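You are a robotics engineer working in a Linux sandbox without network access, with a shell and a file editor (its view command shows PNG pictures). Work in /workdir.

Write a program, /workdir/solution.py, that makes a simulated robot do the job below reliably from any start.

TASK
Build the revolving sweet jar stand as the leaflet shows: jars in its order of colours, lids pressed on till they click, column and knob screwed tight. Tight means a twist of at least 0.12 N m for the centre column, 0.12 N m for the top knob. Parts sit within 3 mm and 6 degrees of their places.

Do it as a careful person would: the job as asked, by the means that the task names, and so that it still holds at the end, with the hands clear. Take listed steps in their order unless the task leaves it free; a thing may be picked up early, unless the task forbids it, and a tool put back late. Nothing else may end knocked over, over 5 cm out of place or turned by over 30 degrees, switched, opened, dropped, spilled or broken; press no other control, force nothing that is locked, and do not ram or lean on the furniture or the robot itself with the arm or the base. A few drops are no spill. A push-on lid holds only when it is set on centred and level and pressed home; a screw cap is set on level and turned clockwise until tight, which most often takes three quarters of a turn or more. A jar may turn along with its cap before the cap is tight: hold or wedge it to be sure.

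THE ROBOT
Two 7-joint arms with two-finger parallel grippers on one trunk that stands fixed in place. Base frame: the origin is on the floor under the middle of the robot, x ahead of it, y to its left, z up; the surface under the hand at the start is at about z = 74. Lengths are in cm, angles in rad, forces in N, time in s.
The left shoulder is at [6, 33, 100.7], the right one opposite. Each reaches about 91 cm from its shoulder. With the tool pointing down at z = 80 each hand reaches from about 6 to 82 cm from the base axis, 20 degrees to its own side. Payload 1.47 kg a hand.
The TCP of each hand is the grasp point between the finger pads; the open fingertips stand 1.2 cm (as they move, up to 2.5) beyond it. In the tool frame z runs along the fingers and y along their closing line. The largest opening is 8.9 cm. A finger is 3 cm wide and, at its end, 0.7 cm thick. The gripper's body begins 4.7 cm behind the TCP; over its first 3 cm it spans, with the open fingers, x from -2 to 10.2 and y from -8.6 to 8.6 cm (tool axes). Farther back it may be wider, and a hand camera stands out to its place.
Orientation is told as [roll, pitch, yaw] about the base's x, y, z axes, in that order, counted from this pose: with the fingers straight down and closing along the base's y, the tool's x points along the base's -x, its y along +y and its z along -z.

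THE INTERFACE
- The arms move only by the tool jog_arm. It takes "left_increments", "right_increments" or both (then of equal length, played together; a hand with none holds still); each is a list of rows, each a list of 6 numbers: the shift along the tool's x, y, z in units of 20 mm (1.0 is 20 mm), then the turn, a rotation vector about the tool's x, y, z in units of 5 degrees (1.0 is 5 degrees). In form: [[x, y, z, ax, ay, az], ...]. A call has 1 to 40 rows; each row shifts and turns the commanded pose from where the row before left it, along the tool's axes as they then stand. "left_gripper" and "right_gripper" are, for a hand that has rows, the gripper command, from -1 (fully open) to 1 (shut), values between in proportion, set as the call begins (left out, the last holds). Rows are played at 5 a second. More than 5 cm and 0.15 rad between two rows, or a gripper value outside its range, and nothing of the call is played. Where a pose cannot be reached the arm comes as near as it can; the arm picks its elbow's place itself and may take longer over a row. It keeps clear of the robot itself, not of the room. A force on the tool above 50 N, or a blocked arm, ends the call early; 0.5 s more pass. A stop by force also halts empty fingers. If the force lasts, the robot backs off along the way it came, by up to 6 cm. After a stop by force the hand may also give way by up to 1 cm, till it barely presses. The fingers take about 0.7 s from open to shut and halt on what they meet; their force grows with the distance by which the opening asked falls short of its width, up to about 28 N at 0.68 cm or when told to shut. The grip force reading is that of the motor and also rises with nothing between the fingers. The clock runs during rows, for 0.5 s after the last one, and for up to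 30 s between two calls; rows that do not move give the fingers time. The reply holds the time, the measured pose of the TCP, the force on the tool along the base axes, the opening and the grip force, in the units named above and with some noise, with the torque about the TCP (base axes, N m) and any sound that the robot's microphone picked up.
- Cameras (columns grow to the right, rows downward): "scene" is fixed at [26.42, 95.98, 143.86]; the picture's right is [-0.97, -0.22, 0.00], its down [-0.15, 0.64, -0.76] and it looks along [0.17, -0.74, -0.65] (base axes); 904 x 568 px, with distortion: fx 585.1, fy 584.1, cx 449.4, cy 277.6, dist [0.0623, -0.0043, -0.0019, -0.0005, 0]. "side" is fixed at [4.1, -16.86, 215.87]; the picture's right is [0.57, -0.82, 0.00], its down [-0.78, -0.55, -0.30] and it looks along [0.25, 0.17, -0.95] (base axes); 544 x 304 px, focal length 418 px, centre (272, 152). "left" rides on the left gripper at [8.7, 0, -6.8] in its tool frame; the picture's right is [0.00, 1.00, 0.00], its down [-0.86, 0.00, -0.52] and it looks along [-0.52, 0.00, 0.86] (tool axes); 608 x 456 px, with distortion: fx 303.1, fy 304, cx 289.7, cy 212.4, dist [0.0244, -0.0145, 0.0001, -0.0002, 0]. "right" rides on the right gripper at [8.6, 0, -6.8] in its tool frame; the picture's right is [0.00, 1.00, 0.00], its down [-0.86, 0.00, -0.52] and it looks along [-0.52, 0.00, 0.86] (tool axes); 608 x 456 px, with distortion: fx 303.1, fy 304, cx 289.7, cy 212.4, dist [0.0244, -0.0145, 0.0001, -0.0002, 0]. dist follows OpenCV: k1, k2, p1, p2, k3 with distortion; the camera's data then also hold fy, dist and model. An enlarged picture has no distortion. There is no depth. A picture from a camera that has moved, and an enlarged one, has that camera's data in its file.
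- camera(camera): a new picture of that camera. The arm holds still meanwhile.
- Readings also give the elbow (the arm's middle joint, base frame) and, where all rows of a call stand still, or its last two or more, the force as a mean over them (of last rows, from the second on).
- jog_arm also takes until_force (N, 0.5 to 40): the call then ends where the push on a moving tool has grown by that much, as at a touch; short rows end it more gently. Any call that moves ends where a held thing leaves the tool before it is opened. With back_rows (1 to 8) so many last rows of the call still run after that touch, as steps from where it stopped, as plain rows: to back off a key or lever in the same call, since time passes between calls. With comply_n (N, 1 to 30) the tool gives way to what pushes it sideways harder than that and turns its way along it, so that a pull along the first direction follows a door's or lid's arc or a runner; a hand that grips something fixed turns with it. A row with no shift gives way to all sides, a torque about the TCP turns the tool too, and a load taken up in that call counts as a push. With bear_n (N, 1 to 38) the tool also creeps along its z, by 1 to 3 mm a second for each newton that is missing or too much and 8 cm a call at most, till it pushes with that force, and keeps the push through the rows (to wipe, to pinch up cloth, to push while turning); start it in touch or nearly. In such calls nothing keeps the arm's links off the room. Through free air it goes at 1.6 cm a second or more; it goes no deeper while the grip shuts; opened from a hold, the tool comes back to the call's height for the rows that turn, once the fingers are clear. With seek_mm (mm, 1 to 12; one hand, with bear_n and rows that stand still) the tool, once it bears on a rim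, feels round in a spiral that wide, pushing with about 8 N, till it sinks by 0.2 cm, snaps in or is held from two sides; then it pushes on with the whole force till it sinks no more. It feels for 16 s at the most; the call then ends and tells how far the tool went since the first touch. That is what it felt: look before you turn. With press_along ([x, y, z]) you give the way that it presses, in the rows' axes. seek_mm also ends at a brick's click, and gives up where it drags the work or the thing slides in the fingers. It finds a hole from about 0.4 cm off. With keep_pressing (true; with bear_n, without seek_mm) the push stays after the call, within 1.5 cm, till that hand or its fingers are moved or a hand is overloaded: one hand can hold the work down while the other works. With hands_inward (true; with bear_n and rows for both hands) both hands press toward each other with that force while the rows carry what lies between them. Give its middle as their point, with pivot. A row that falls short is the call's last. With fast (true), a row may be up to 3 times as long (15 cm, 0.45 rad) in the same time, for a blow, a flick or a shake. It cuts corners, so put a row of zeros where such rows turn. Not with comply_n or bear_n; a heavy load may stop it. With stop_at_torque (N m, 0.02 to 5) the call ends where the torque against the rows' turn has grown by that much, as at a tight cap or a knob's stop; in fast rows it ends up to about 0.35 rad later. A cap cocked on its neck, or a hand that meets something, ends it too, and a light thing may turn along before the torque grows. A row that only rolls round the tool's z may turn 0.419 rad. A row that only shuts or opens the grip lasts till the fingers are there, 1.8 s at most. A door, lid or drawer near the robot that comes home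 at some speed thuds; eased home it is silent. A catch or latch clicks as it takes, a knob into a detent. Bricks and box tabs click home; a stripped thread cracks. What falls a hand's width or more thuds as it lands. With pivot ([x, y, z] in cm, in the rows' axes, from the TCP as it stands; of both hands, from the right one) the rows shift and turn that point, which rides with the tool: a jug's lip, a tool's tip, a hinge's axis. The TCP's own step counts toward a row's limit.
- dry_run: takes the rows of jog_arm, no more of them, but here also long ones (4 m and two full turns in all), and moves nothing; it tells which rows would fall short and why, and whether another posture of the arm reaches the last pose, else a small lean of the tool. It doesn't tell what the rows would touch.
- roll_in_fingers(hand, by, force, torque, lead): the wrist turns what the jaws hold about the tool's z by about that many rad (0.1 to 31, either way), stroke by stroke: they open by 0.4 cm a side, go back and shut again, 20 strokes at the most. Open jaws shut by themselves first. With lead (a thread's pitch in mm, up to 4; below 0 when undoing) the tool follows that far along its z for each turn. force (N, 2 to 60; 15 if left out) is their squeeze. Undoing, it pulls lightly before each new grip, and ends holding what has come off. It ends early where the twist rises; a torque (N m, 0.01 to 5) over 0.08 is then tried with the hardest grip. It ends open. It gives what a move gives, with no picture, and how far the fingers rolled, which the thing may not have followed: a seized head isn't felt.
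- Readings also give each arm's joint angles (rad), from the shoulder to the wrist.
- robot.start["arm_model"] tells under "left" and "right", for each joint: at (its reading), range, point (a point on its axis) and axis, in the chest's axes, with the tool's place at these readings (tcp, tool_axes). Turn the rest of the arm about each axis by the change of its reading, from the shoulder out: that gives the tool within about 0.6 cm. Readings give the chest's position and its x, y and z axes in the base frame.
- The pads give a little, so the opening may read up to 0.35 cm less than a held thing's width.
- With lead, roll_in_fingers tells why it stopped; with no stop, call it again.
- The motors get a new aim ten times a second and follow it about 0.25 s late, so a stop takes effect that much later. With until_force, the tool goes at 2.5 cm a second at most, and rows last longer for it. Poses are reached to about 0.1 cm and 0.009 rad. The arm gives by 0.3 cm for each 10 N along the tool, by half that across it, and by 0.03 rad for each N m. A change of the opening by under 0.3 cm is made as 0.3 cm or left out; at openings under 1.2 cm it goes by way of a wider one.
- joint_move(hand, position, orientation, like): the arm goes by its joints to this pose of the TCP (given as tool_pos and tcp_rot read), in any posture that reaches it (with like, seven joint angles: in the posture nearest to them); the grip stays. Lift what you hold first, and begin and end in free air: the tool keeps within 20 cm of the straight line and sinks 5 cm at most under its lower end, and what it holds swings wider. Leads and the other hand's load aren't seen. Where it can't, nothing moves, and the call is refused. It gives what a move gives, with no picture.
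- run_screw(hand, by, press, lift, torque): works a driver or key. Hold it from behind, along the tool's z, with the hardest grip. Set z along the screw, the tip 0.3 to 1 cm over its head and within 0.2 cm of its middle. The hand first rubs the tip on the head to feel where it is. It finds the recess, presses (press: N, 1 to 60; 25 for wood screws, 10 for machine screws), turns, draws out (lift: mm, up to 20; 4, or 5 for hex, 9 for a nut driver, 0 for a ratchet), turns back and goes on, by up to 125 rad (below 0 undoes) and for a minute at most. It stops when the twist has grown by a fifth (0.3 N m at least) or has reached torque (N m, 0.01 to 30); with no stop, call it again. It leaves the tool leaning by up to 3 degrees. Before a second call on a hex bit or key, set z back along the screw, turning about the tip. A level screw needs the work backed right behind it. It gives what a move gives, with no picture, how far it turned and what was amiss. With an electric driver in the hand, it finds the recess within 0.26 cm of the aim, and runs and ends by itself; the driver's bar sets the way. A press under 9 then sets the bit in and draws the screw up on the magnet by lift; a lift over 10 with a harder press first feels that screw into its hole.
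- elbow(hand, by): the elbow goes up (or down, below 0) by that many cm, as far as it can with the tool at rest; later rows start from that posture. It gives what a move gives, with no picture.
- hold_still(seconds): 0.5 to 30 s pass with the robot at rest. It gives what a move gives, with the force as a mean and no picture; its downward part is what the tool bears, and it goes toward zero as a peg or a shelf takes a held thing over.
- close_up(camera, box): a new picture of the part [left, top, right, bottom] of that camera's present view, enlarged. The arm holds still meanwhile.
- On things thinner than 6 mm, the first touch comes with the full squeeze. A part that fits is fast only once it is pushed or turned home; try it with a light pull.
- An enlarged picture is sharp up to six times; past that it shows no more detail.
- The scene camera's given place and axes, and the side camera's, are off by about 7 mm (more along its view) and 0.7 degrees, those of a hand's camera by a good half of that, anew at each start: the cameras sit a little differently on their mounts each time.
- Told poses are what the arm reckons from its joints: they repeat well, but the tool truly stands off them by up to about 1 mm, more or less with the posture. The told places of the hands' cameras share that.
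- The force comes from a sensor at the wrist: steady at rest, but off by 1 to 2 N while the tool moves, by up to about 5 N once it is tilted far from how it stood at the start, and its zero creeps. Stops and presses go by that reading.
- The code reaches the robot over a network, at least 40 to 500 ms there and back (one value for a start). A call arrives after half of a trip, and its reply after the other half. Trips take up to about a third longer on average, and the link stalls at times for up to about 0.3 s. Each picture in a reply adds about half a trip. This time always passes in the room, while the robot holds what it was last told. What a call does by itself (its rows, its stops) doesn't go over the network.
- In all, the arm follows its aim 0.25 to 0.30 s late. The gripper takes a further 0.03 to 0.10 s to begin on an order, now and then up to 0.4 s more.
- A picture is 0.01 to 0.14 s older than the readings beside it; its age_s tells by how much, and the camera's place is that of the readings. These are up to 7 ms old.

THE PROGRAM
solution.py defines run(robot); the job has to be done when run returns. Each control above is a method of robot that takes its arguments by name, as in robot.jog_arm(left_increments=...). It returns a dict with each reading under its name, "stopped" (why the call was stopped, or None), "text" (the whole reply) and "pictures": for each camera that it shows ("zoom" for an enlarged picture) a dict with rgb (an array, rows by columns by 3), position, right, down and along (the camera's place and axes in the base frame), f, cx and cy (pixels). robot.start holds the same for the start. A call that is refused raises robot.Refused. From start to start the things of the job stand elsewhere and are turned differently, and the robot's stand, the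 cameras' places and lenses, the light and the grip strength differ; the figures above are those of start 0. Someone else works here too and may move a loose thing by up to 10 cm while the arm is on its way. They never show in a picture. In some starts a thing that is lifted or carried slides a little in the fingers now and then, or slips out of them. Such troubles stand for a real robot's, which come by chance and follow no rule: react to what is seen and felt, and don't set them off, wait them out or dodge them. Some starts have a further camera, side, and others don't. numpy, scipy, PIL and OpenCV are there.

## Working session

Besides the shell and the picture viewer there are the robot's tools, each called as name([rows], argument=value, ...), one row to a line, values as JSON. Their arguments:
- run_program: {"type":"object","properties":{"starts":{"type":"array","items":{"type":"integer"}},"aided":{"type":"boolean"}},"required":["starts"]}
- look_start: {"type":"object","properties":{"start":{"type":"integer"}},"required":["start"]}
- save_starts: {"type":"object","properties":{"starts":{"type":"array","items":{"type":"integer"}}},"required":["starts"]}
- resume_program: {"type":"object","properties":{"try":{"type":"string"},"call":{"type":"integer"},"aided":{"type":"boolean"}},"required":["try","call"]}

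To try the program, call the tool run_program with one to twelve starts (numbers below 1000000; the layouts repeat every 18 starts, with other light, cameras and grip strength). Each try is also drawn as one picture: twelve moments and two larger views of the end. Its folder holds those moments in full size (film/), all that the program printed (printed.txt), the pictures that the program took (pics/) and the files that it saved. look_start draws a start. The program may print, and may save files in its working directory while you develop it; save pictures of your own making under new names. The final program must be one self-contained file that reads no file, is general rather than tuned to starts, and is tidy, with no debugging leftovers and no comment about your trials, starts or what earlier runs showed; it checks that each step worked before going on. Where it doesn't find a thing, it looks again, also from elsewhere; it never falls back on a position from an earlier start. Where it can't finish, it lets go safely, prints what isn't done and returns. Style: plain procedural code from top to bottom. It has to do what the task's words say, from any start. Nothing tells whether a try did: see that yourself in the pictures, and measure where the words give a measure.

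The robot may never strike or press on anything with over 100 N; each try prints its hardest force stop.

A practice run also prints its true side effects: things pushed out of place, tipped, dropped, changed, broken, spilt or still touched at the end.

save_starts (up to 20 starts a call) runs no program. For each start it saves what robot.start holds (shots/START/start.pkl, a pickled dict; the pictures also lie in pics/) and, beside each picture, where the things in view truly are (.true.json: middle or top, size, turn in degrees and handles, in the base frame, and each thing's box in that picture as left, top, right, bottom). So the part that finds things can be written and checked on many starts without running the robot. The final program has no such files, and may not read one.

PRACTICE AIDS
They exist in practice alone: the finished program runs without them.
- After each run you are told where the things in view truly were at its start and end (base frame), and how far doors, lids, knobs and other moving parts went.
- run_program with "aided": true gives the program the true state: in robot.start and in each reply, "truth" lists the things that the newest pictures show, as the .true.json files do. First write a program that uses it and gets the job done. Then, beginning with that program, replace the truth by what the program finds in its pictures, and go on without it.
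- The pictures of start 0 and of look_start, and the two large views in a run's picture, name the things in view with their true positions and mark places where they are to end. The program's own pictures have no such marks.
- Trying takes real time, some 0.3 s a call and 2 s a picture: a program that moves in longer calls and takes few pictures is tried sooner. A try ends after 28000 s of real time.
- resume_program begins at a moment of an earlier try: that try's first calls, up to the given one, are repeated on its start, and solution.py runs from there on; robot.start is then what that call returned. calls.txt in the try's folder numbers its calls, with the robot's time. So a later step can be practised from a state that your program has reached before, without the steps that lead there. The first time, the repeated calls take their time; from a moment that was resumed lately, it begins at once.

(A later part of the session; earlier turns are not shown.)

View /workdir/v/s.jpg

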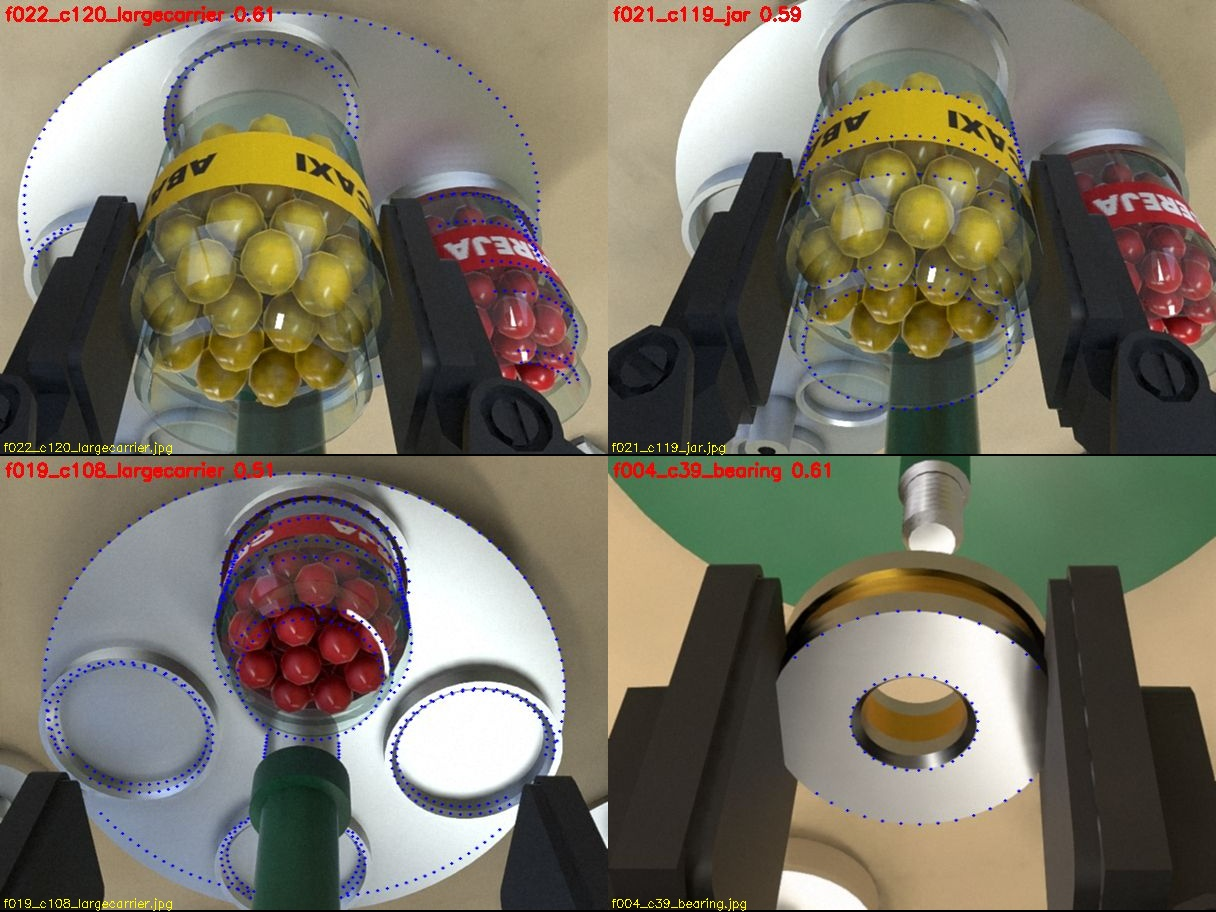

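```bash
cd /workdir && wc -l src/*.py && cat src/a_const.py src/b_geom.py
```

```text
   99 src/a_const.py
  135 src/b_geom.py
  286 src/c_vision.py
  154 src/c_vision2.py
  240 src/d_motion.py
   84 src/e_search.py
  193 src/f_handle.py
  199 src/g_build.py
 1390 total
"""Builds the revolving sweet jar stand. Lengths in cm, angles in rad, forces in N."""
import cv2
import numpy as np
from scipy.optimize import least_squares
from scipy.spatial.transform import Rotation

EX, EY, EZ = np.eye(3)
UPRIGHT = np.eye(3)
TOOL_DOWN = np.diag([-1.0, 1.0, -1.0])
FULL_GAP = 8.88
UPPER_ARM, FOREARM, FOREARM_DROOP, WRIST_OFFSET, WRIST_LENGTH = 29.8, 35.1, 0.226, 7.6, 24.7

# Straight edges of the open +y finger in the tool frame; the other finger is its mirror image.
FINGER_EDGES = [
    ((-1.442, 4.440, 0.70), (-1.444, 4.441, -3.20), 24),
    ((-1.100, 4.433, 1.048), (1.100, 4.430, 1.046), 20),
    ((1.614, 5.125, 0.85), (1.619, 5.125, -0.10), 14),
    ((1.428, 4.750, 1.144), (1.428, 5.100, 1.144), 8),
    ((0.806, 5.824, -0.50), (0.810, 5.826, -1.30), 12),
]

# The parts are turned shapes. profile: (radius, height) outline of the solid;
# circles: edges that show in a picture; sides: walls whose silhouettes show;
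# patch: radius, height and filled share of the disc that holds its colour.
SHAPES = {
    'foot': dict(
        profile=[(0, 0), (7.2, 0), (7.2, .8), (1.6, 2.0), (1.6, 2.4), (.5, 2.4), (.5, 6.4), (.4, 6.5),
                 (.4, 7.45), (.3, 7.6), (0, 7.6)],
        circles=[(7.19, .8), (1.59, 2.35), (.305, 7.6)],
        sides=[(.49, 2.9, .49, 6.2), (.41, 6.6, .41, 7.3)], patch=(7.0, .8, 1.0)),
    'bearing': dict(
        profile=[(.55, 0), (1.5, 0), (1.5, 1), (.68, 1), (.55, .87)],
        circles=[(1.49, 1.0), (.67, 1.0)],
        sides=[]),
    'large carrier': dict(
        profile=[(.55, 0), (9.4, 0), (9.4, .3), (1.3, .3), (1.3, 3), (.55, 3)],
        circles=[(9.38, .3), (1.29, 3.0), (.54, 3.0)],
        sides=[(1.29, .8, 1.29, 2.8)], rings=(4, 6.1)),
    'small carrier': dict(
        profile=[(.55, 0), (8.5, 0), (8.5, .3), (1.3, .3), (1.3, 3), (.55, 3)],
        circles=[(8.48, .3), (1.29, 3.0), (.54, 3.0)],
        sides=[(1.29, .8, 1.29, 2.8)], rings=(3, 5.2)),
    'column': dict(
        profile=[(0, 0), (1.6, 0), (1.6, 1.8), (1.2, 1.8), (1.2, 7.0), (1.6, 7.0), (1.6, 7.4), (.5, 7.4),
                 (.5, 11.4), (.4, 11.5), (.4, 12.45), (.3, 12.6), (0, 12.6)],
        circles=[(1.59, 0), (1.59, 1.8), (1.59, 7.0), (1.59, 7.4), (.305, 12.6)],
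        sides=[(1.59, .1, 1.59, 1.7), (1.19, 2.0, 1.19, 6.8), (.49, 7.7, .49, 11.2), (.41, 11.6, .41, 12.3)],
        patch=(4.0, 3.7, .35)),
    'knob': dict(
        profile=[(0, 0), (1.1, 0), (1.1, 1.3), (1.38, 1.7), (1.38, 2.8), (.8, 3.5), (0, 3.5)],
        circles=[(1.09, 0), (1.09, 1.3), (1.36, 2.8), (.78, 3.5)],
        sides=[(1.09, .1, 1.09, 1.2), (1.36, 1.8, 1.36, 2.7), (1.28, 2.9, .86, 3.4)], patch=(1.9, 1.8, .6)),
    'jar': dict(
        profile=[(0, 0), (2.6, 0), (2.6, 4.6), (2.0, 5.1), (2.0, 6.2), (1.75, 6.2), (1.75, 4.6), (0, 4.6)],
        circles=[(2.62, 1.9), (2.62, 3.55), (2.6, 4.6), (2.0, 6.0), (1.75, 6.17)],
        sides=[(2.6, .4, 2.6, 4.5)], patch=(2.7, 3.3, .9)),
    'lid': dict(
        profile=[(0, 0), (2.35, 0), (2.35, 1.0), (.7, 1.15), (.9, 1.7), (.9, 2.3), (.58, 2.6), (0, 2.6)],
        circles=[(2.33, 1.0), (.89, 2.3), (.58, 2.6)],
        sides=[]),
}
RING_CIRCLES = [(2.9, 1.2), (2.69, 1.0)]

# How a part is held: its width there, and how far the fingertips stay above its bottom.
GRIPS = {'bearing': (3.0, .15), 'large carrier': (2.6, 1.4), 'small carrier': (2.6, 1.4), 'column': (3.2, 6.2),
         'knob': (2.75, 1.3), 'jar': (5.2, 2.6), 'lid': (1.8, 1.3)}
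# The same for a part that lies: its width there, and how far from its bottom that is.
LYING_GRIPS = {'column': (2.4, 4.3), 'knob': (2.75, 2.55)}
# Leans of the hand (above 0 with the camera up) that leave room over the table before and after a quarter turn.
STANDING_UP = {'column': (.85, -.52), 'knob': (1.05, -.52)}
SLACK = 1.6  # how much wider than a part the fingers open

# Heights over the table at which the parts on the axis sit before they are screwed down, and where their spindles end.
LEVELS = {'lower bearing': 2.4, 'large carrier': 3.4, 'column': 6.95, 'upper bearing': 14.0, 'small carrier': 15.0,
          'knob': 18.5}
SPINDLE_TIPS = (7.6, 19.2)
THREAD_PITCH, THREAD_TRAVEL, TORQUE = 1.25, 0.35, 0.26  # mm, cm, N m

# The leaflet's jars, anticlockwise from above.
LOWER_JARS = ['red', 'yellow', 'green', 'purple']
UPPER_JARS = ['orange', 'blue', 'white']

# Name, kind and colour of every part, the most striking ones first.
PARTS = ([('foot', 'foot', 'green'), ('large carrier', 'large carrier', None), ('small carrier', 'small carrier', None)]
         + [(c + ' jar', 'jar', c) for c in LOWER_JARS + UPPER_JARS if c != 'white']
         + [('column', 'column', 'green'), ('knob', 'knob', 'yellow')]
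         + [(f'lid {n}', 'lid', None) for n in range(1, 8)]
         + [('white jar', 'jar', 'white'), ('bearing 1', 'bearing', None), ('bearing 2', 'bearing', None)])

# Hues as (red over green, green over blue) in logarithms, counted from the hue of the table.
HUES = dict(red=(.7, -.2), yellow=(.1, .65), green=(-.6, .15), purple=(.11, -.65), orange=(.45, .4),
            blue=(-.31, -.7), white=(-.1, -.17))
CELL = 0.2  # size of a pixel in a picture that is laid flat on the table

S = {}  # what the program knows at the moment: readings, calibration, places of things


class Trouble(Exception):
    """A step could not be done."""


# ---------------------------------------------------------------- geometry

def unit(v):
    return v / np.maximum(np.linalg.norm(v, axis=-1, keepdims=True), 1e-9)


def turn(vector):
    return Rotation.from_rotvec(vector).as_matrix()


def turn_between(Ra, Rb):
    """Rotation vector, in the base frame, that takes Ra to Rb."""
    return Rotation.from_matrix(Rb @ Ra.T).as_rotvec()


def heading(angle):
    return np.array([np.cos(angle), np.sin(angle), 0.0])


def bearing_of(v):
    return np.arctan2(v[1], v[0])


def apart(a, b):
    return float(np.hypot(a[0] - b[0], a[1] - b[1]))


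def wrap(angle, period=2 * np.pi):
    return (angle + period / 2) % period - period / 2


def tool_axes(side, lean=0.0):
    """Fingers down with the camera at the bearing `side`, then leant so that the camera rises."""
    return turn(EZ * (side + np.pi)) @ TOOL_DOWN @ turn(EY * lean)


def tip_length(gap):
    """How far the fingertips stand beyond the TCP at this opening."""
    return np.sqrt(5.5 ** 2 - (3.5465 - (FULL_GAP - gap) / 2) ** 2) - 3.0


def thing(kind, origin, axes=UPRIGHT, **more):
    return dict(kind=kind, o=np.array(origin, float), R=axes, **more)


def into_frame(part, p, R):
    return dict(part, o=(part['o'] - p) @ R, R=R.T @ part['R'])


def out_of_frame(part, p, R):
    return dict(part, o=p + R @ part['o'], R=R @ part['R'])


def pieces(part):
    """A part and all that has been built onto it."""
    riders = [out_of_frame(rider, part['o'], part['R']) for rider in part.get('riders', ())]
    return [dict(part, riders=()), *riders]


def height_of(kind):
    return max(z for _, z in SHAPES[kind]['profile'])


def radius_of(kind):
    return max(r for r, _ in SHAPES[kind]['profile'])


def middle_of(part):
    return part['o'] + part['R'][:, 2] * height_of(part['kind']) / 2


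def ring_offsets(kind):
    """Middles of a carrier's rings in its own frame, anticlockwise from above."""
    count, radius = SHAPES[kind].get('rings', (0, 0))
    return [radius * heading(2 * np.pi * k / count) for k in range(count)]


def circle(r, z, count, middle=np.zeros(3)):
    a = (np.arange(count) + 0.3) * 2 * np.pi / count
    return (middle + np.stack([r * np.cos(a), r * np.sin(a), z + 0 * a], 1),
            np.stack([-np.sin(a), np.cos(a), 0 * a], 1))


def segment(a, b, count):
    a, b = np.array(a, float), np.array(b, float)
    return np.linspace(a, b, count), np.tile(unit(b - a), (count, 1))


def joined(curves):
    return np.vstack([c[0] for c in curves]), np.vstack([c[1] for c in curves])


def hull_points(part):
    """Points all over a part's surface, in the base frame."""
    points = [circle(r, z, 12)[0] for r, z in SHAPES[part['kind']]['profile']]
    return part['o'] + np.vstack(points) @ part['R'].T


def upright(part):
    return part['R'][2, 2] > 0.9


def lying_axes(angle):
    """Axes of a part that lies with its top toward this bearing."""
    return turn(EZ * angle) @ turn(EY * np.pi / 2)


def resting(part, R, spot, height):
    """The part at rest on the table with these axes, the point at `height` on its axis over the spot."""
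    origin = np.array([spot[0], spot[1], 0.0]) - R[:, 2] * height
    origin[2] = S['table'] + (0 if R[2, 2] > 0.9 else radius_of(part['kind']) - 0.03)
    return dict(part, o=origin, R=R)


def posts(part):
    """Upright cylinders (x, y, radius, top) that enclose a part."""
    if part.get('riders'):
        return np.vstack([posts(piece) for piece in pieces(part)])
    profile = np.array(SHAPES[part['kind']]['profile'], float)
    if upright(part):
        profile = np.array([v for v in profile if not ((profile >= v).all(1) & (profile > v).any(1)).any()])
    else:
        steps = [np.linspace(a, b, 2 + int(abs(b[1] - a[1]))) for a, b in zip(profile[1:], profile[2:-1])]
        profile = np.vstack(steps)
    middles = part['o'] + np.outer(profile[:, 1], part['R'][:, 2])
    rim = profile[:, 0] * np.hypot(*part['R'][:2, 2])
    return np.column_stack([middles[:, :2], profile[:, 0], middles[:, 2] + rim])


def overlap(a, b):
    """Whether two parts would take up the same piece of table."""
    pa, pb = posts(a), posts(b)
    return bool((np.linalg.norm(pa[:, None, :2] - pb[:, :2], axis=2) < pa[:, None, 2] + pb[:, 2] - 0.7).any())
```

```bash
cd /workdir && cat src/c_vision.py src/c_vision2.py
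```

```text
# ---------------------------------------------------------------- pictures

def picture_axes(picture):
    u, _, vt = np.linalg.svd(np.array([picture['right'], picture['down'], picture['along']]))
    return u @ vt


def plain_view(picture):
    """A picture without distortion, with its camera's told place."""
    rgb = np.ascontiguousarray(picture['rgb'][..., :3])
    if 'dist' in picture:
        lens = np.array([[picture['f'], 0, picture['cx']], [0, picture['fy'], picture['cy']], [0, 0, 1]])
        square = lens.copy()
        square[1, 1] = picture['f']
        rgb = cv2.undistort(rgb, lens, np.array(picture['dist'], float), None, square)
    return dict(rgb=rgb, f=picture['f'], c=np.array([picture['cx'], picture['cy']]), slopes={},
                C=np.array(picture['position'], float), A=picture_axes(picture))


def nudged(view, offset):
    """The view with its camera shifted and turned, both along the camera's own axes."""
    return dict(view, C=view['C'] + offset[:3] @ view['A'], A=turn(offset[3:]).T @ view['A'])


def project(view, points):
    d = (points - view['C']) @ view['A'].T
    return view['f'] * d[..., :2] / np.maximum(d[..., 2:], 0.5) + view['c']


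def hand_view(hand, picture):
    """A hand camera's picture with the corrected camera, the tool's pose and where the fingers hide things."""
    arm, view = S[hand], plain_view(picture)
    R = view['A'].T @ arm['mount axes']
    p = view['C'] - R @ arm['mount']
    view = dict(nudged(view, arm['offset']), p=p, R=R, hand=hand)
    view['fingers'] = np.zeros(view['rgb'].shape[:2], np.uint8)
    for box in finger_boxes(gap(hand)):
        corners = project(view, p + box @ R.T)
        cv2.fillConvexPoly(view['fingers'], cv2.convexHull(np.round(corners).astype(np.int32)), 1)
    return view


def finger_boxes(opening):
    """Corners of boxes round the fingers and their links, in the tool frame."""
    y, tip = opening / 2, tip_length(opening)
    sizes = [(1.7, y - .08, y + .8, tip + .05, tip - 5.0), (1.1, y + .5, y + 1.5, tip - 1.3, tip - 5.0),
             (1.5, y + .1, y + 3.0, tip - 4.2, tip - 6.2), (1.5, y + .5, y + 4.4, tip - 5.6, tip - 7.5)]
    return [np.array([(x, side * v, z) for x in (-w, w) for v in (y0, y1) for z in (z0, z1)])
            for w, y0, y1, z0, z1 in sizes for side in (1, -1)]


def look(hand, points=None, margin=0.0):
    """A new picture of a hand's camera: all of it, or enlarged to show these points and a margin."""
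    if points is None:
        return hand_view(hand, S['robot'].camera(camera=hand)['pictures'][hand])
    arm = S[hand]
    p, R = pose(hand)
    camera = nudged(dict(arm['lens'], C=p + R @ arm['mount'], A=arm['mount axes'] @ R.T), arm['offset'])
    pixels = project(camera, points)
    pad = margin * camera['f'] / np.linalg.norm(points.mean(0) - camera['C'])
    low, high = pixels.min(0) - pad, pixels.max(0) + pad
    frame = arm['lens']['size']
    size = frame * np.clip(((high - low) / frame).max(), 0.2, 0.98)
    corner = np.clip((low + high - size) / 2, 0, frame - size)
    box = [int(v) for v in (*corner, *(corner + size))]
    return hand_view(hand, S['robot'].close_up(camera=hand, box=box)['pictures']['zoom'])


def slopes(view, blur):
    """Gradients of brightness and hue, and the size that grain alone gives them."""
    if blur not in view['slopes']:
        logs = np.log(view['rgb'].astype(np.float32) + 12)
        tones = np.dstack([logs.mean(2), 2 * (logs[..., 0] - logs[..., 1]), 2 * (logs[..., 1] - logs[..., 2])])
        tones = cv2.GaussianBlur(tones, (0, 0), blur)
        gx, gy = (cv2.Sobel(tones, -1, i, 1 - i) * (blur * 2.5 / 8) for i in (1, 0))
        grain = float(np.percentile(np.linalg.norm(gx[::4, ::4], axis=2), 40))
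        view['slopes'][blur] = gx, gy, max(grain, 0.008)
    return view['slopes'][blur]


def edge_weight(slope, grain):
    return np.clip((slope - 1.5 * grain) / (slope + 1.5 * grain + 0.03), 0, 1)


def image_normals(view, points, tangents):
    pixels = project(view, points)
    along = unit(project(view, points + 0.01 * tangents) - pixels)
    return pixels, np.stack([along[:, 1], -along[:, 0]], 1)


def find_edges(view, points, tangents, reach):
    """For each model point the nearest clear edge across it: pixel, normal and weight."""
    gx, gy, grain = slopes(view, 1.2)
    pixels, normals = image_normals(view, points, tangents)
    steps = np.arange(-reach, reach + 0.1, 0.5)
    grid = (pixels[:, None] + steps[None, :, None] * normals[:, None]).astype(np.float32)
    gx, gy = (cv2.remap(g, grid, None, cv2.INTER_LINEAR) for g in (gx, gy))
    slope = np.linalg.norm(gx * normals[:, None, :1] + gy * normals[:, None, 1:], axis=2)
    askew = np.linalg.norm(gx * normals[:, None, 1:] - gy * normals[:, None, :1], axis=2)
    square = np.clip(1.4 - 2 * (askew - grain) / (slope + 1e-6), 0, 1)
    inner = slope[:, 1:-1]
    merit = ((inner > slope[:, :-2]) & (inner >= slope[:, 2:])) * square[:, 1:-1]
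    merit = merit * edge_weight(inner, grain) * np.exp(-0.5 * (steps[1:-1] / (0.6 * reach)) ** 2)
    rows, best = np.arange(len(points)), merit.argmax(1) + 1
    a, b, c = (slope[rows, best + k] for k in (-1, 0, 1))
    weights = np.where(merit.max(1) > 0, edge_weight(b, grain) * square[rows, best], 0)
    offsets = np.where(weights > 0, steps[best] + 0.25 * (a - c) / np.minimum(a - 2 * b + c, -1e-6), 0)
    return pixels + offsets[:, None] * normals, normals, weights


def edge_maps(view, blur):
    """How clear an edge each pixel has, for eight directions of its normal."""
    key = ('maps', blur)
    if key not in view['slopes']:
        gx, gy, grain = slopes(view, blur)
        xx, xy, yy = (gx * gx).sum(2), (gx * gy).sum(2), (gy * gy).sum(2)
        maps = []
        for angle in np.arange(8) * np.pi / 8:
            c, s = np.float32(np.cos(angle)), np.float32(np.sin(angle))
            across = np.sqrt(np.maximum(c * c * xx + 2 * c * s * xy + s * s * yy, 0))
            along = np.sqrt(np.maximum(s * s * xx - 2 * c * s * xy + c * c * yy, 0))
            maps.append(edge_weight(across, grain) * np.clip(1 - along / (across + 1e-6), 0, 1))
        view['slopes'][key] = np.array(maps)
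    return view['slopes'][key]


def best_shift(view, points, tangents, reach, blur):
    """The shift in pixels, up to `reach`, that lays the model best on the picture's edges, and its merit."""
    maps, reach = edge_maps(view, blur), int(np.ceil(reach))
    pixels, normals = image_normals(view, points, tangents)
    bins = np.round(np.arctan2(normals[:, 1], normals[:, 0]) * 8 / np.pi).astype(int) % 8
    total = np.zeros((2 * reach + 1, 2 * reach + 1), np.float32)
    rows, cols = maps.shape[1:]
    for (u, v), k in zip(np.round(pixels).astype(int) - reach, bins):
        u0, v0, u1, v1 = max(u, 0), max(v, 0), min(u + 2 * reach + 1, cols), min(v + 2 * reach + 1, rows)
        if u1 > u0 and v1 > v0:
            total[v0 - v:v1 - v, u0 - u:u1 - u] += maps[k, v0:v1, u0:u1]
    v, u = np.unravel_index(total.argmax(), total.shape)
    return np.array([u - reach, v - reach], float), float(total.max()) / len(points)


def hidden_by(part, points, eye):
    """Which of these points the part hides from the eye."""
    shape = SHAPES[part['kind']]
    if 'section' not in shape:
        corners = np.array(shape['profile']) * 100
        section = np.zeros((int(corners[:, 1].max()) + 3, int(corners[:, 0].max()) + 3), np.uint8)
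        cv2.fillPoly(section, [np.round(corners + [0, 1]).astype(np.int32)], 1)
        shape['section'] = cv2.erode(section, np.ones((9, 9), np.uint8))
    section = shape['section']
    points, eye = (points - part['o']) @ part['R'], (eye - part['o']) @ part['R']
    rays, half = unit(eye - points), np.array([section.shape[1], 0, section.shape[0] / 2]) / 100
    hidden = np.linalg.norm(np.cross(half * EZ - points, rays), axis=1) < np.linalg.norm(half)
    steps = np.r_[np.arange(0.05, 1, 0.05), np.arange(1, 26, 0.15)]
    path = points[hidden, None] + steps[None, :, None] * rays[hidden, None]
    r = np.minimum(np.hypot(path[..., 0], path[..., 1]) * 100 + 0.5, section.shape[1] - 1).astype(int)
    z = np.clip(path[..., 2] * 100 + 1.5, 0, section.shape[0] - 1).astype(int)
    hidden[hidden] = section[z, r].any(1)
    return hidden


def edges_of(part, eye):
    """Points and tangents of a part's edges as seen from the eye, hidden or not, in the base frame."""
    shape, eye = SHAPES[part['kind']], (eye - part['o']) @ part['R']
    curves = [circle(r, z, int(16 + 22 * r ** 0.75)) for r, z in shape['circles']]
    curves += [circle(r, z, 48, middle) for middle in ring_offsets(part['kind']) for r, z in RING_CIRCLES]
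    for r0, z0, r1, z1 in shape['sides']:
        cosine = (r0 + (r1 - r0) / (z1 - z0) * (eye[2] - z0)) / max(np.hypot(eye[0], eye[1]), 1e-6)
        if abs(cosine) < 0.9:
            for side in (1, -1):
                out = heading(bearing_of(eye) + side * np.arccos(cosine))
                curves.append(segment(r0 * out + z0 * EZ, r1 * out + z1 * EZ, int(3 + 4 * (z1 - z0))))
    points, tangents = joined(curves)
    return part['o'] + points @ part['R'].T, tangents @ part['R'].T


def outline(view, part, others=()):
    """Those edges of a part and its riders that this view can show."""
    points, tangents = joined([edges_of(piece, view['C']) for piece in pieces(part)])
    pixels = np.round(project(view, points)).astype(int)
    keep = ((pixels >= 4) & (pixels < np.array(view['rgb'].shape[1::-1]) - 4)).all(1)
    keep[keep] = view['fingers'][pixels[keep, 1], pixels[keep, 0]] == 0
    for body in [piece for whole in (part, *others) for piece in pieces(whole)]:
        keep[keep] = ~hidden_by(body, points[keep], view['C'])
    return points[keep], tangents[keep]


def fit(view, part, shifts, turns=(), span=1.0, swing=0.0, others=(), pivot=None):
    """Lays a part's edges on the picture.

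    shifts and turns are the ways in which the part may have moved, each as long as it is likely to be.
    The first two shifts are searched `span` far, the first turn `swing` far. The result's score is
    the share of its edges that were found.
    """
    shifts, turns = np.array(shifts, float), np.array(turns, float).reshape(-1, 3)
    pivot = middle_of(part) if pivot is None else pivot

    def moved(points, x):
        return (points - pivot) @ turn(x[len(shifts):] @ turns).T + pivot + x[:len(shifts)] @ shifts

    def placed(x):
        return dict(part, o=moved(part['o'], x), R=turn(x[len(shifts):] @ turns) @ part['R'])

    x = np.zeros(len(shifts) + len(turns))
    scale = view['f'] / np.linalg.norm(middle_of(part) - view['C'])
    points, tangents = outline(view, part, others)
    if len(points) < 15:
        return dict(part, score=0.0)
    if swing:
        angles = np.linspace(-swing, swing, 2 * int(swing / 0.03) + 1)
        merits = [best_shift(view, (points - pivot) @ Q.T + pivot, tangents @ Q.T, min(span, 0.5) * scale, 2.5)[1]
                  for Q in turn(np.outer(angles, unit(turns[0])))]
        x[len(shifts)] = angles[np.argmax(merits)] / np.linalg.norm(turns[0])
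    for reach, blur in ((span * scale, 2.5), (min(span, 0.4) * scale, 1.2), (9, 0), (6, 0), (4, 0), (3, 0), (3, 0)):
        points, tangents = outline(view, placed(x), others)
        if len(points) < 15:
            return dict(part, score=0.0)
        if blur:
            middle = points.mean(0)
            per_shift = (project(view, middle + 0.01 * shifts[:2]) - project(view, middle)).T / 0.01
            x[:2] += np.linalg.lstsq(per_shift, best_shift(view, points, tangents, reach, blur)[0], rcond=None)[0]
            continue
        edges, normals, weights = find_edges(view, points, tangents, reach)
        rest = (points - pivot - x[:len(shifts)] @ shifts) @ turn(x[len(shifts):] @ turns) + pivot

        def misses(x):
            return ((project(view, moved(rest, x)) - edges) * normals).sum(1)

        x = least_squares(lambda x: np.r_[weights * misses(x), x], x, loss='soft_l1', f_scale=reach / 4,
                          max_nfev=12).x
    return dict(placed(x), score=float(np.mean(np.minimum(weights / 0.3, 1) * (np.abs(misses(x)) < 1.5))))


def calibrate(hand):
    """Finds how a hand's camera truly sits on its mount, from the edges of the open fingers."""
    arm = S[hand]
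    wide = S['robot'].camera(camera=hand)['pictures'][hand]
    size = np.array(wide['rgb'].shape[1::-1], float)
    arm['lens'] = dict(f=wide['f'], c=np.array([wide['cx'], wide['cy']]), size=size)
    p, R = pose(hand)
    fingers = []
    for side, (left, right) in ((-1, (0.03, 0.46)), (1, (0.52, 0.95))):
        box = [int(v) for v in np.array([left, 0.5, right, 0.93]) * np.tile(size, 2)]
        view = plain_view(S['robot'].close_up(camera=hand, box=box)['pictures']['zoom'])
        view.update(C=(view['C'] - p) @ R, A=view['A'] @ R)
        flip = np.array([1, side, 1])
        fingers.append((view, *joined([segment(flip * a, flip * b, n) for a, b, n in FINGER_EDGES])))
    arm['mount'], arm['mount axes'] = view['C'], view['A']

    def refined(offset, targets):
        def misses(offset):
            return np.concatenate([w * ((project(nudged(view, offset), points) - edges) * normals).sum(1)
                                   for (view, points, _), (edges, normals, w) in zip(fingers, targets)])
        usual = np.array([0.3, 0.3, 0.5, 0.005, 0.005, 0.005])
        offset = least_squares(lambda x: np.r_[misses(x), 0.25 * x / usual], offset, loss='soft_l1',
                               f_scale=0.4, x_scale=usual, max_nfev=20).x
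        return offset, misses(offset)

    tries = []
    for depth in (0.0, -0.8, 0.8):
        offset, targets = np.array([0, 0, depth, 0, 0, 0.0]), []
        for view, points, tangents in fingers:
            view = nudged(view, offset)
            pixels, normals = image_normals(view, points, tangents)
            targets.append((pixels + best_shift(dark_only(view), points, tangents, 110, 2.5)[0], normals, 1.0))
        offset, _ = refined(offset, targets)
        for reach in (12, 8, 5, 3, 3):
            targets = [find_edges(nudged(dark_only(view), offset), points, tangents, reach)
                       for view, points, tangents in fingers]
            offset, misses = refined(offset, targets)
        seen = np.concatenate([w for _, _, w in targets]) > 0.4
        tries.append((float(np.mean(seen & (np.abs(misses) < 0.5))), offset))
    score, arm['offset'] = max(tries, key=lambda t: t[0])
    return score


def dark_only(view):
    """The view in grey with all that is light made even, so that the black fingers stand out."""
    if 'dark' not in view['slopes']:
        grey = view['rgb'].max(2)
        level = 0.8 * np.percentile(grey, 75)
        view['slopes']['dark'] = np.dstack([np.minimum(grey, level).astype(np.uint8)] * 3), {}
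    rgb, cache = view['slopes']['dark']
    return dict(view, rgb=rgb, slopes=cache)


# ---------------------------------------------------------------- finding things on the table

def laid_flat(view):
    """The picture as it lies on the table round the camera: spots, tones, hues and where it shows anything."""
    if 'flat' not in view['slopes']:
        steps = np.arange(-44, 44, CELL)
        x, y = np.meshgrid(round(view['C'][0]) + steps, round(view['C'][1]) + steps)
        spots = np.dstack([x, y, 0 * x + S['table']])
        pixels = project(view, spots).astype(np.float32)
        rgb = cv2.remap(view['rgb'], pixels, None, cv2.INTER_LINEAR)
        hidden = cv2.remap(view['fingers'] | (view['rgb'].max(2) == 0), pixels, None, cv2.INTER_NEAREST, borderValue=1)
        shown = cv2.dilate(hidden, disc(0.6)) == 0
        logs = cv2.GaussianBlur(np.log(rgb.astype(np.float32) + 8), (0, 0), 1.0)
        hues = logs[..., :2] - logs[..., 1:]
        arm = S[view['hand']]
        if 'table hue' not in arm:
            arm['table hue'] = commonest_hue(hues[shown & (np.hypot(x - x.mean(), y - y.mean()) < 30)])
        hues -= arm['table hue']
        light = logs.mean(2)
        bare = shown & (np.linalg.norm(hues, axis=2) < 0.09)
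        light -= np.median(light[bare]) if bare.any() else 0
        view['slopes']['flat'] = dict(spots=spots, rgb=rgb, slopes={}, shown=shown, hues=hues, light=light,
                                      bare=bare & (light > -0.7))
    return view['slopes']['flat']


def commonest_hue(hues):
    counts, *edges = np.histogram2d(*hues.T, bins=100, range=[(-1, 1), (-1, 1)])
    peak = np.unravel_index(cv2.GaussianBlur(counts, (0, 0), 1.5).argmax(), counts.shape)
    peak = np.array([edges[0][peak[0]], edges[1][peak[1]]])
    return np.median(hues[np.linalg.norm(hues - peak, axis=1) < 0.08], axis=0)


def disc(radius, hole=-1.0):
    steps = np.arange(-int(radius / CELL), int(radius / CELL) + 1) * CELL
    distance = np.hypot(*np.meshgrid(steps, steps))
    return ((distance <= radius) & (distance > hole)).astype(np.uint8)


def share(mask, kernel):
    return cv2.filter2D(mask.astype(np.float32), -1, kernel / np.float32(kernel.sum()))


def coloured(flat, colour):
    """Where the flat picture has this colour."""
    if colour == 'white':
        return flat['shown'] & (np.linalg.norm(flat['hues'] - HUES[colour], axis=2) < 0.12)
    names = [name for name in HUES if name != 'white']
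    along = flat['hues'] @ unit(np.array([HUES[name] for name in names])).T
    return flat['shown'] & (along.argmax(2) == names.index(colour)) & (along.max(2) > (0.4 if colour in ('blue', 'purple') else 0.25))


def roundness(flat, radius):
    """For each spot, how much of a circle of this radius round it lies on edges."""
    gx, gy, grain = slopes(flat, 1.2)
    xx, xy, yy = (gx * gx).sum(2), (gx * gy).sum(2), (gy * gy).sum(2)
    weight = edge_weight(np.sqrt(xx + yy), grain) * flat['shown'] / (xx + yy + 1e-9)
    steps = np.arange(-int(radius / CELL) - 3, int(radius / CELL) + 4) * CELL
    x, y = np.meshgrid(steps, steps)
    ring = np.exp(-0.5 * ((np.hypot(x, y) - radius) / (0.7 * CELL)) ** 2)
    angle = 2 * np.arctan2(y, x)
    return (cv2.filter2D(weight * (xx - yy), -1, ring * np.cos(angle) / ring.sum())
            + cv2.filter2D(weight * 2 * xy, -1, ring * np.sin(angle) / ring.sum()))


def likely_spots(view, kind, colour):
    """Spots on the table, as the camera sees them, that look like this part, each with its merit."""
    flat, shape, above = laid_flat(view), SHAPES[kind], view['C'][2] - S['table']
    radius, height = shape['patch'][:2] if colour else shape['circles'][0]
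    radius *= above / (above - height)
    if colour:
        mask = coloured(flat, colour)
        merit = (share(mask, disc(radius)) - share(mask, disc(radius + 2.5, radius + 1))) / shape['patch'][2]
    else:
        merit = 1.5 * roundness(flat, radius)
    around = disc(radius + 2.5, radius + 0.7)
    merit *= share(flat['bare'], around) > np.maximum(0.35 * share(flat['shown'], around), 0.15)
    merit, found = cv2.GaussianBlur(merit, (0, 0), 2.0 if colour else 0.5), []
    while merit.max() > 0.4 and len(found) < 14:
        row, col = np.unravel_index(merit.argmax(), merit.shape)
        found.append((float(merit[row, col]), flat['spots'][row, col]))
        cv2.circle(merit, (int(col), int(row)), int(radius / CELL), 0, -1)
    return found


def postures(kind):
    """The ways in which a part may rest."""
    if 'rings' in SHAPES[kind]:
        return [turn(EZ * a) for a in np.arange(12) * np.pi / 6 / SHAPES[kind]['rings'][0]]
    return [UPRIGHT] + [lying_axes(a) for a in np.arange(20) * np.pi / 10 if kind in ('column', 'knob')]


def fit_resting(view, part, span, others=()):
    turns = [0.15 * EZ] if 'rings' in SHAPES[part['kind']] or not upright(part) else []
    return fit(view, part, [EX, EY], turns, span, others=others)


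def recognise(view, part, spot):
    """The part in the posture that fits best where the camera sees it over this spot."""
    shape, guesses = SHAPES[part['kind']], []
    height = shape['patch'][1] if part['colour'] else shape['circles'][0][1]
    for R in postures(part['kind']):
        guess = resting(part, R, spot, height)
        level = guess['o'][2] + R[2, 2] * height
        guess = resting(part, R, view['C'] + (spot - view['C']) * (level - view['C'][2]) / (spot[2] - view['C'][2]), height)
        points, tangents = outline(view, guess)
        if len(points) >= 15:
            reach = 0.8 * view['f'] / np.linalg.norm(spot - view['C'])
            guesses.append((best_shift(view, points, tangents, reach, 1.2)[1], guess))
    guesses = [guess for _, guess in sorted(guesses, key=lambda g: -g[0])[:3]]
    return max([fit_resting(view, guess, 0.8) for guess in guesses] or [dict(part, score=0.0)], key=lambda p: p['score'])


def spot_missing(views):
    """Looks through these pictures for all parts whose places are not known."""
    things, sightings = S['things'], {}
    for name, kind, colour in PARTS:
        if name in things or name in S['used']:
            continue
        if (kind, colour) not in sightings:
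            found = []
            for view in views:
                for merit, spot in likely_spots(view, kind, colour):
                    part = recognise(view, thing(kind, spot, name=name, colour=colour), spot)
                    slant = apart(spot, view['C']) / (view['C'][2] - S['table'])
                    if part['score'] > (0.36 if colour else 0.58):
                        found.append(dict(part, merit=part['score'] + 0.5 * min(merit, 1) - 0.15 * slant))
            sightings[kind, colour] = sorted(found, key=lambda part: -part['merit'])
        wrong = [part for part in S['mistakes'] if part['kind'] == kind]
        for part in sightings[kind, colour]:
            if not any(overlap(part, other) for other in [*things.values(), *wrong]):
                things[name] = dict(part, name=name)
                break


def spot_leaflet(views):
    """Posts that enclose what is paper-white and stands behind the parts, leaning back from the robot."""
    x, y = np.meshgrid(np.arange(40, 105, 1.0), np.arange(-50, 95, 1.0))
    paper, bare = np.zeros(x.shape, bool), np.zeros(x.shape, bool)
    for view in views:
        flat = laid_flat(view)
        cells = ((np.dstack([x, y]) - flat['spots'][0, 0, :2]) / CELL).astype(np.float32)
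        white = coloured(flat, 'white') & (flat['light'] > -0.6)
        paper |= cv2.remap(share(white, disc(1.5)), cells, None, cv2.INTER_NEAREST) > 0.5
        bare |= cv2.remap(share(flat['bare'], disc(1.5)), cells, None, cv2.INTER_NEAREST) > 0.6
    for part in S['things'].values():
        bare |= np.hypot(x - part['o'][0], y - part['o'][1]) < radius_of(part['kind']) + 1.5
    paper = cv2.morphologyEx((paper & ~bare).astype(np.uint8), cv2.MORPH_CLOSE, np.ones((5, 5), np.uint8))
    paper = cv2.morphologyEx(paper, cv2.MORPH_OPEN, np.ones((7, 7), np.uint8))
    depth = np.cumsum(paper, axis=1)
    keep = (paper > 0) & (depth < 22) & (x % 2 == 0) & (y % 2 == 0)
    return np.column_stack([x[keep], y[keep], 0 * x[keep] + 1.4, S['table'] + np.minimum(2.0 * depth[keep], 28)])
```

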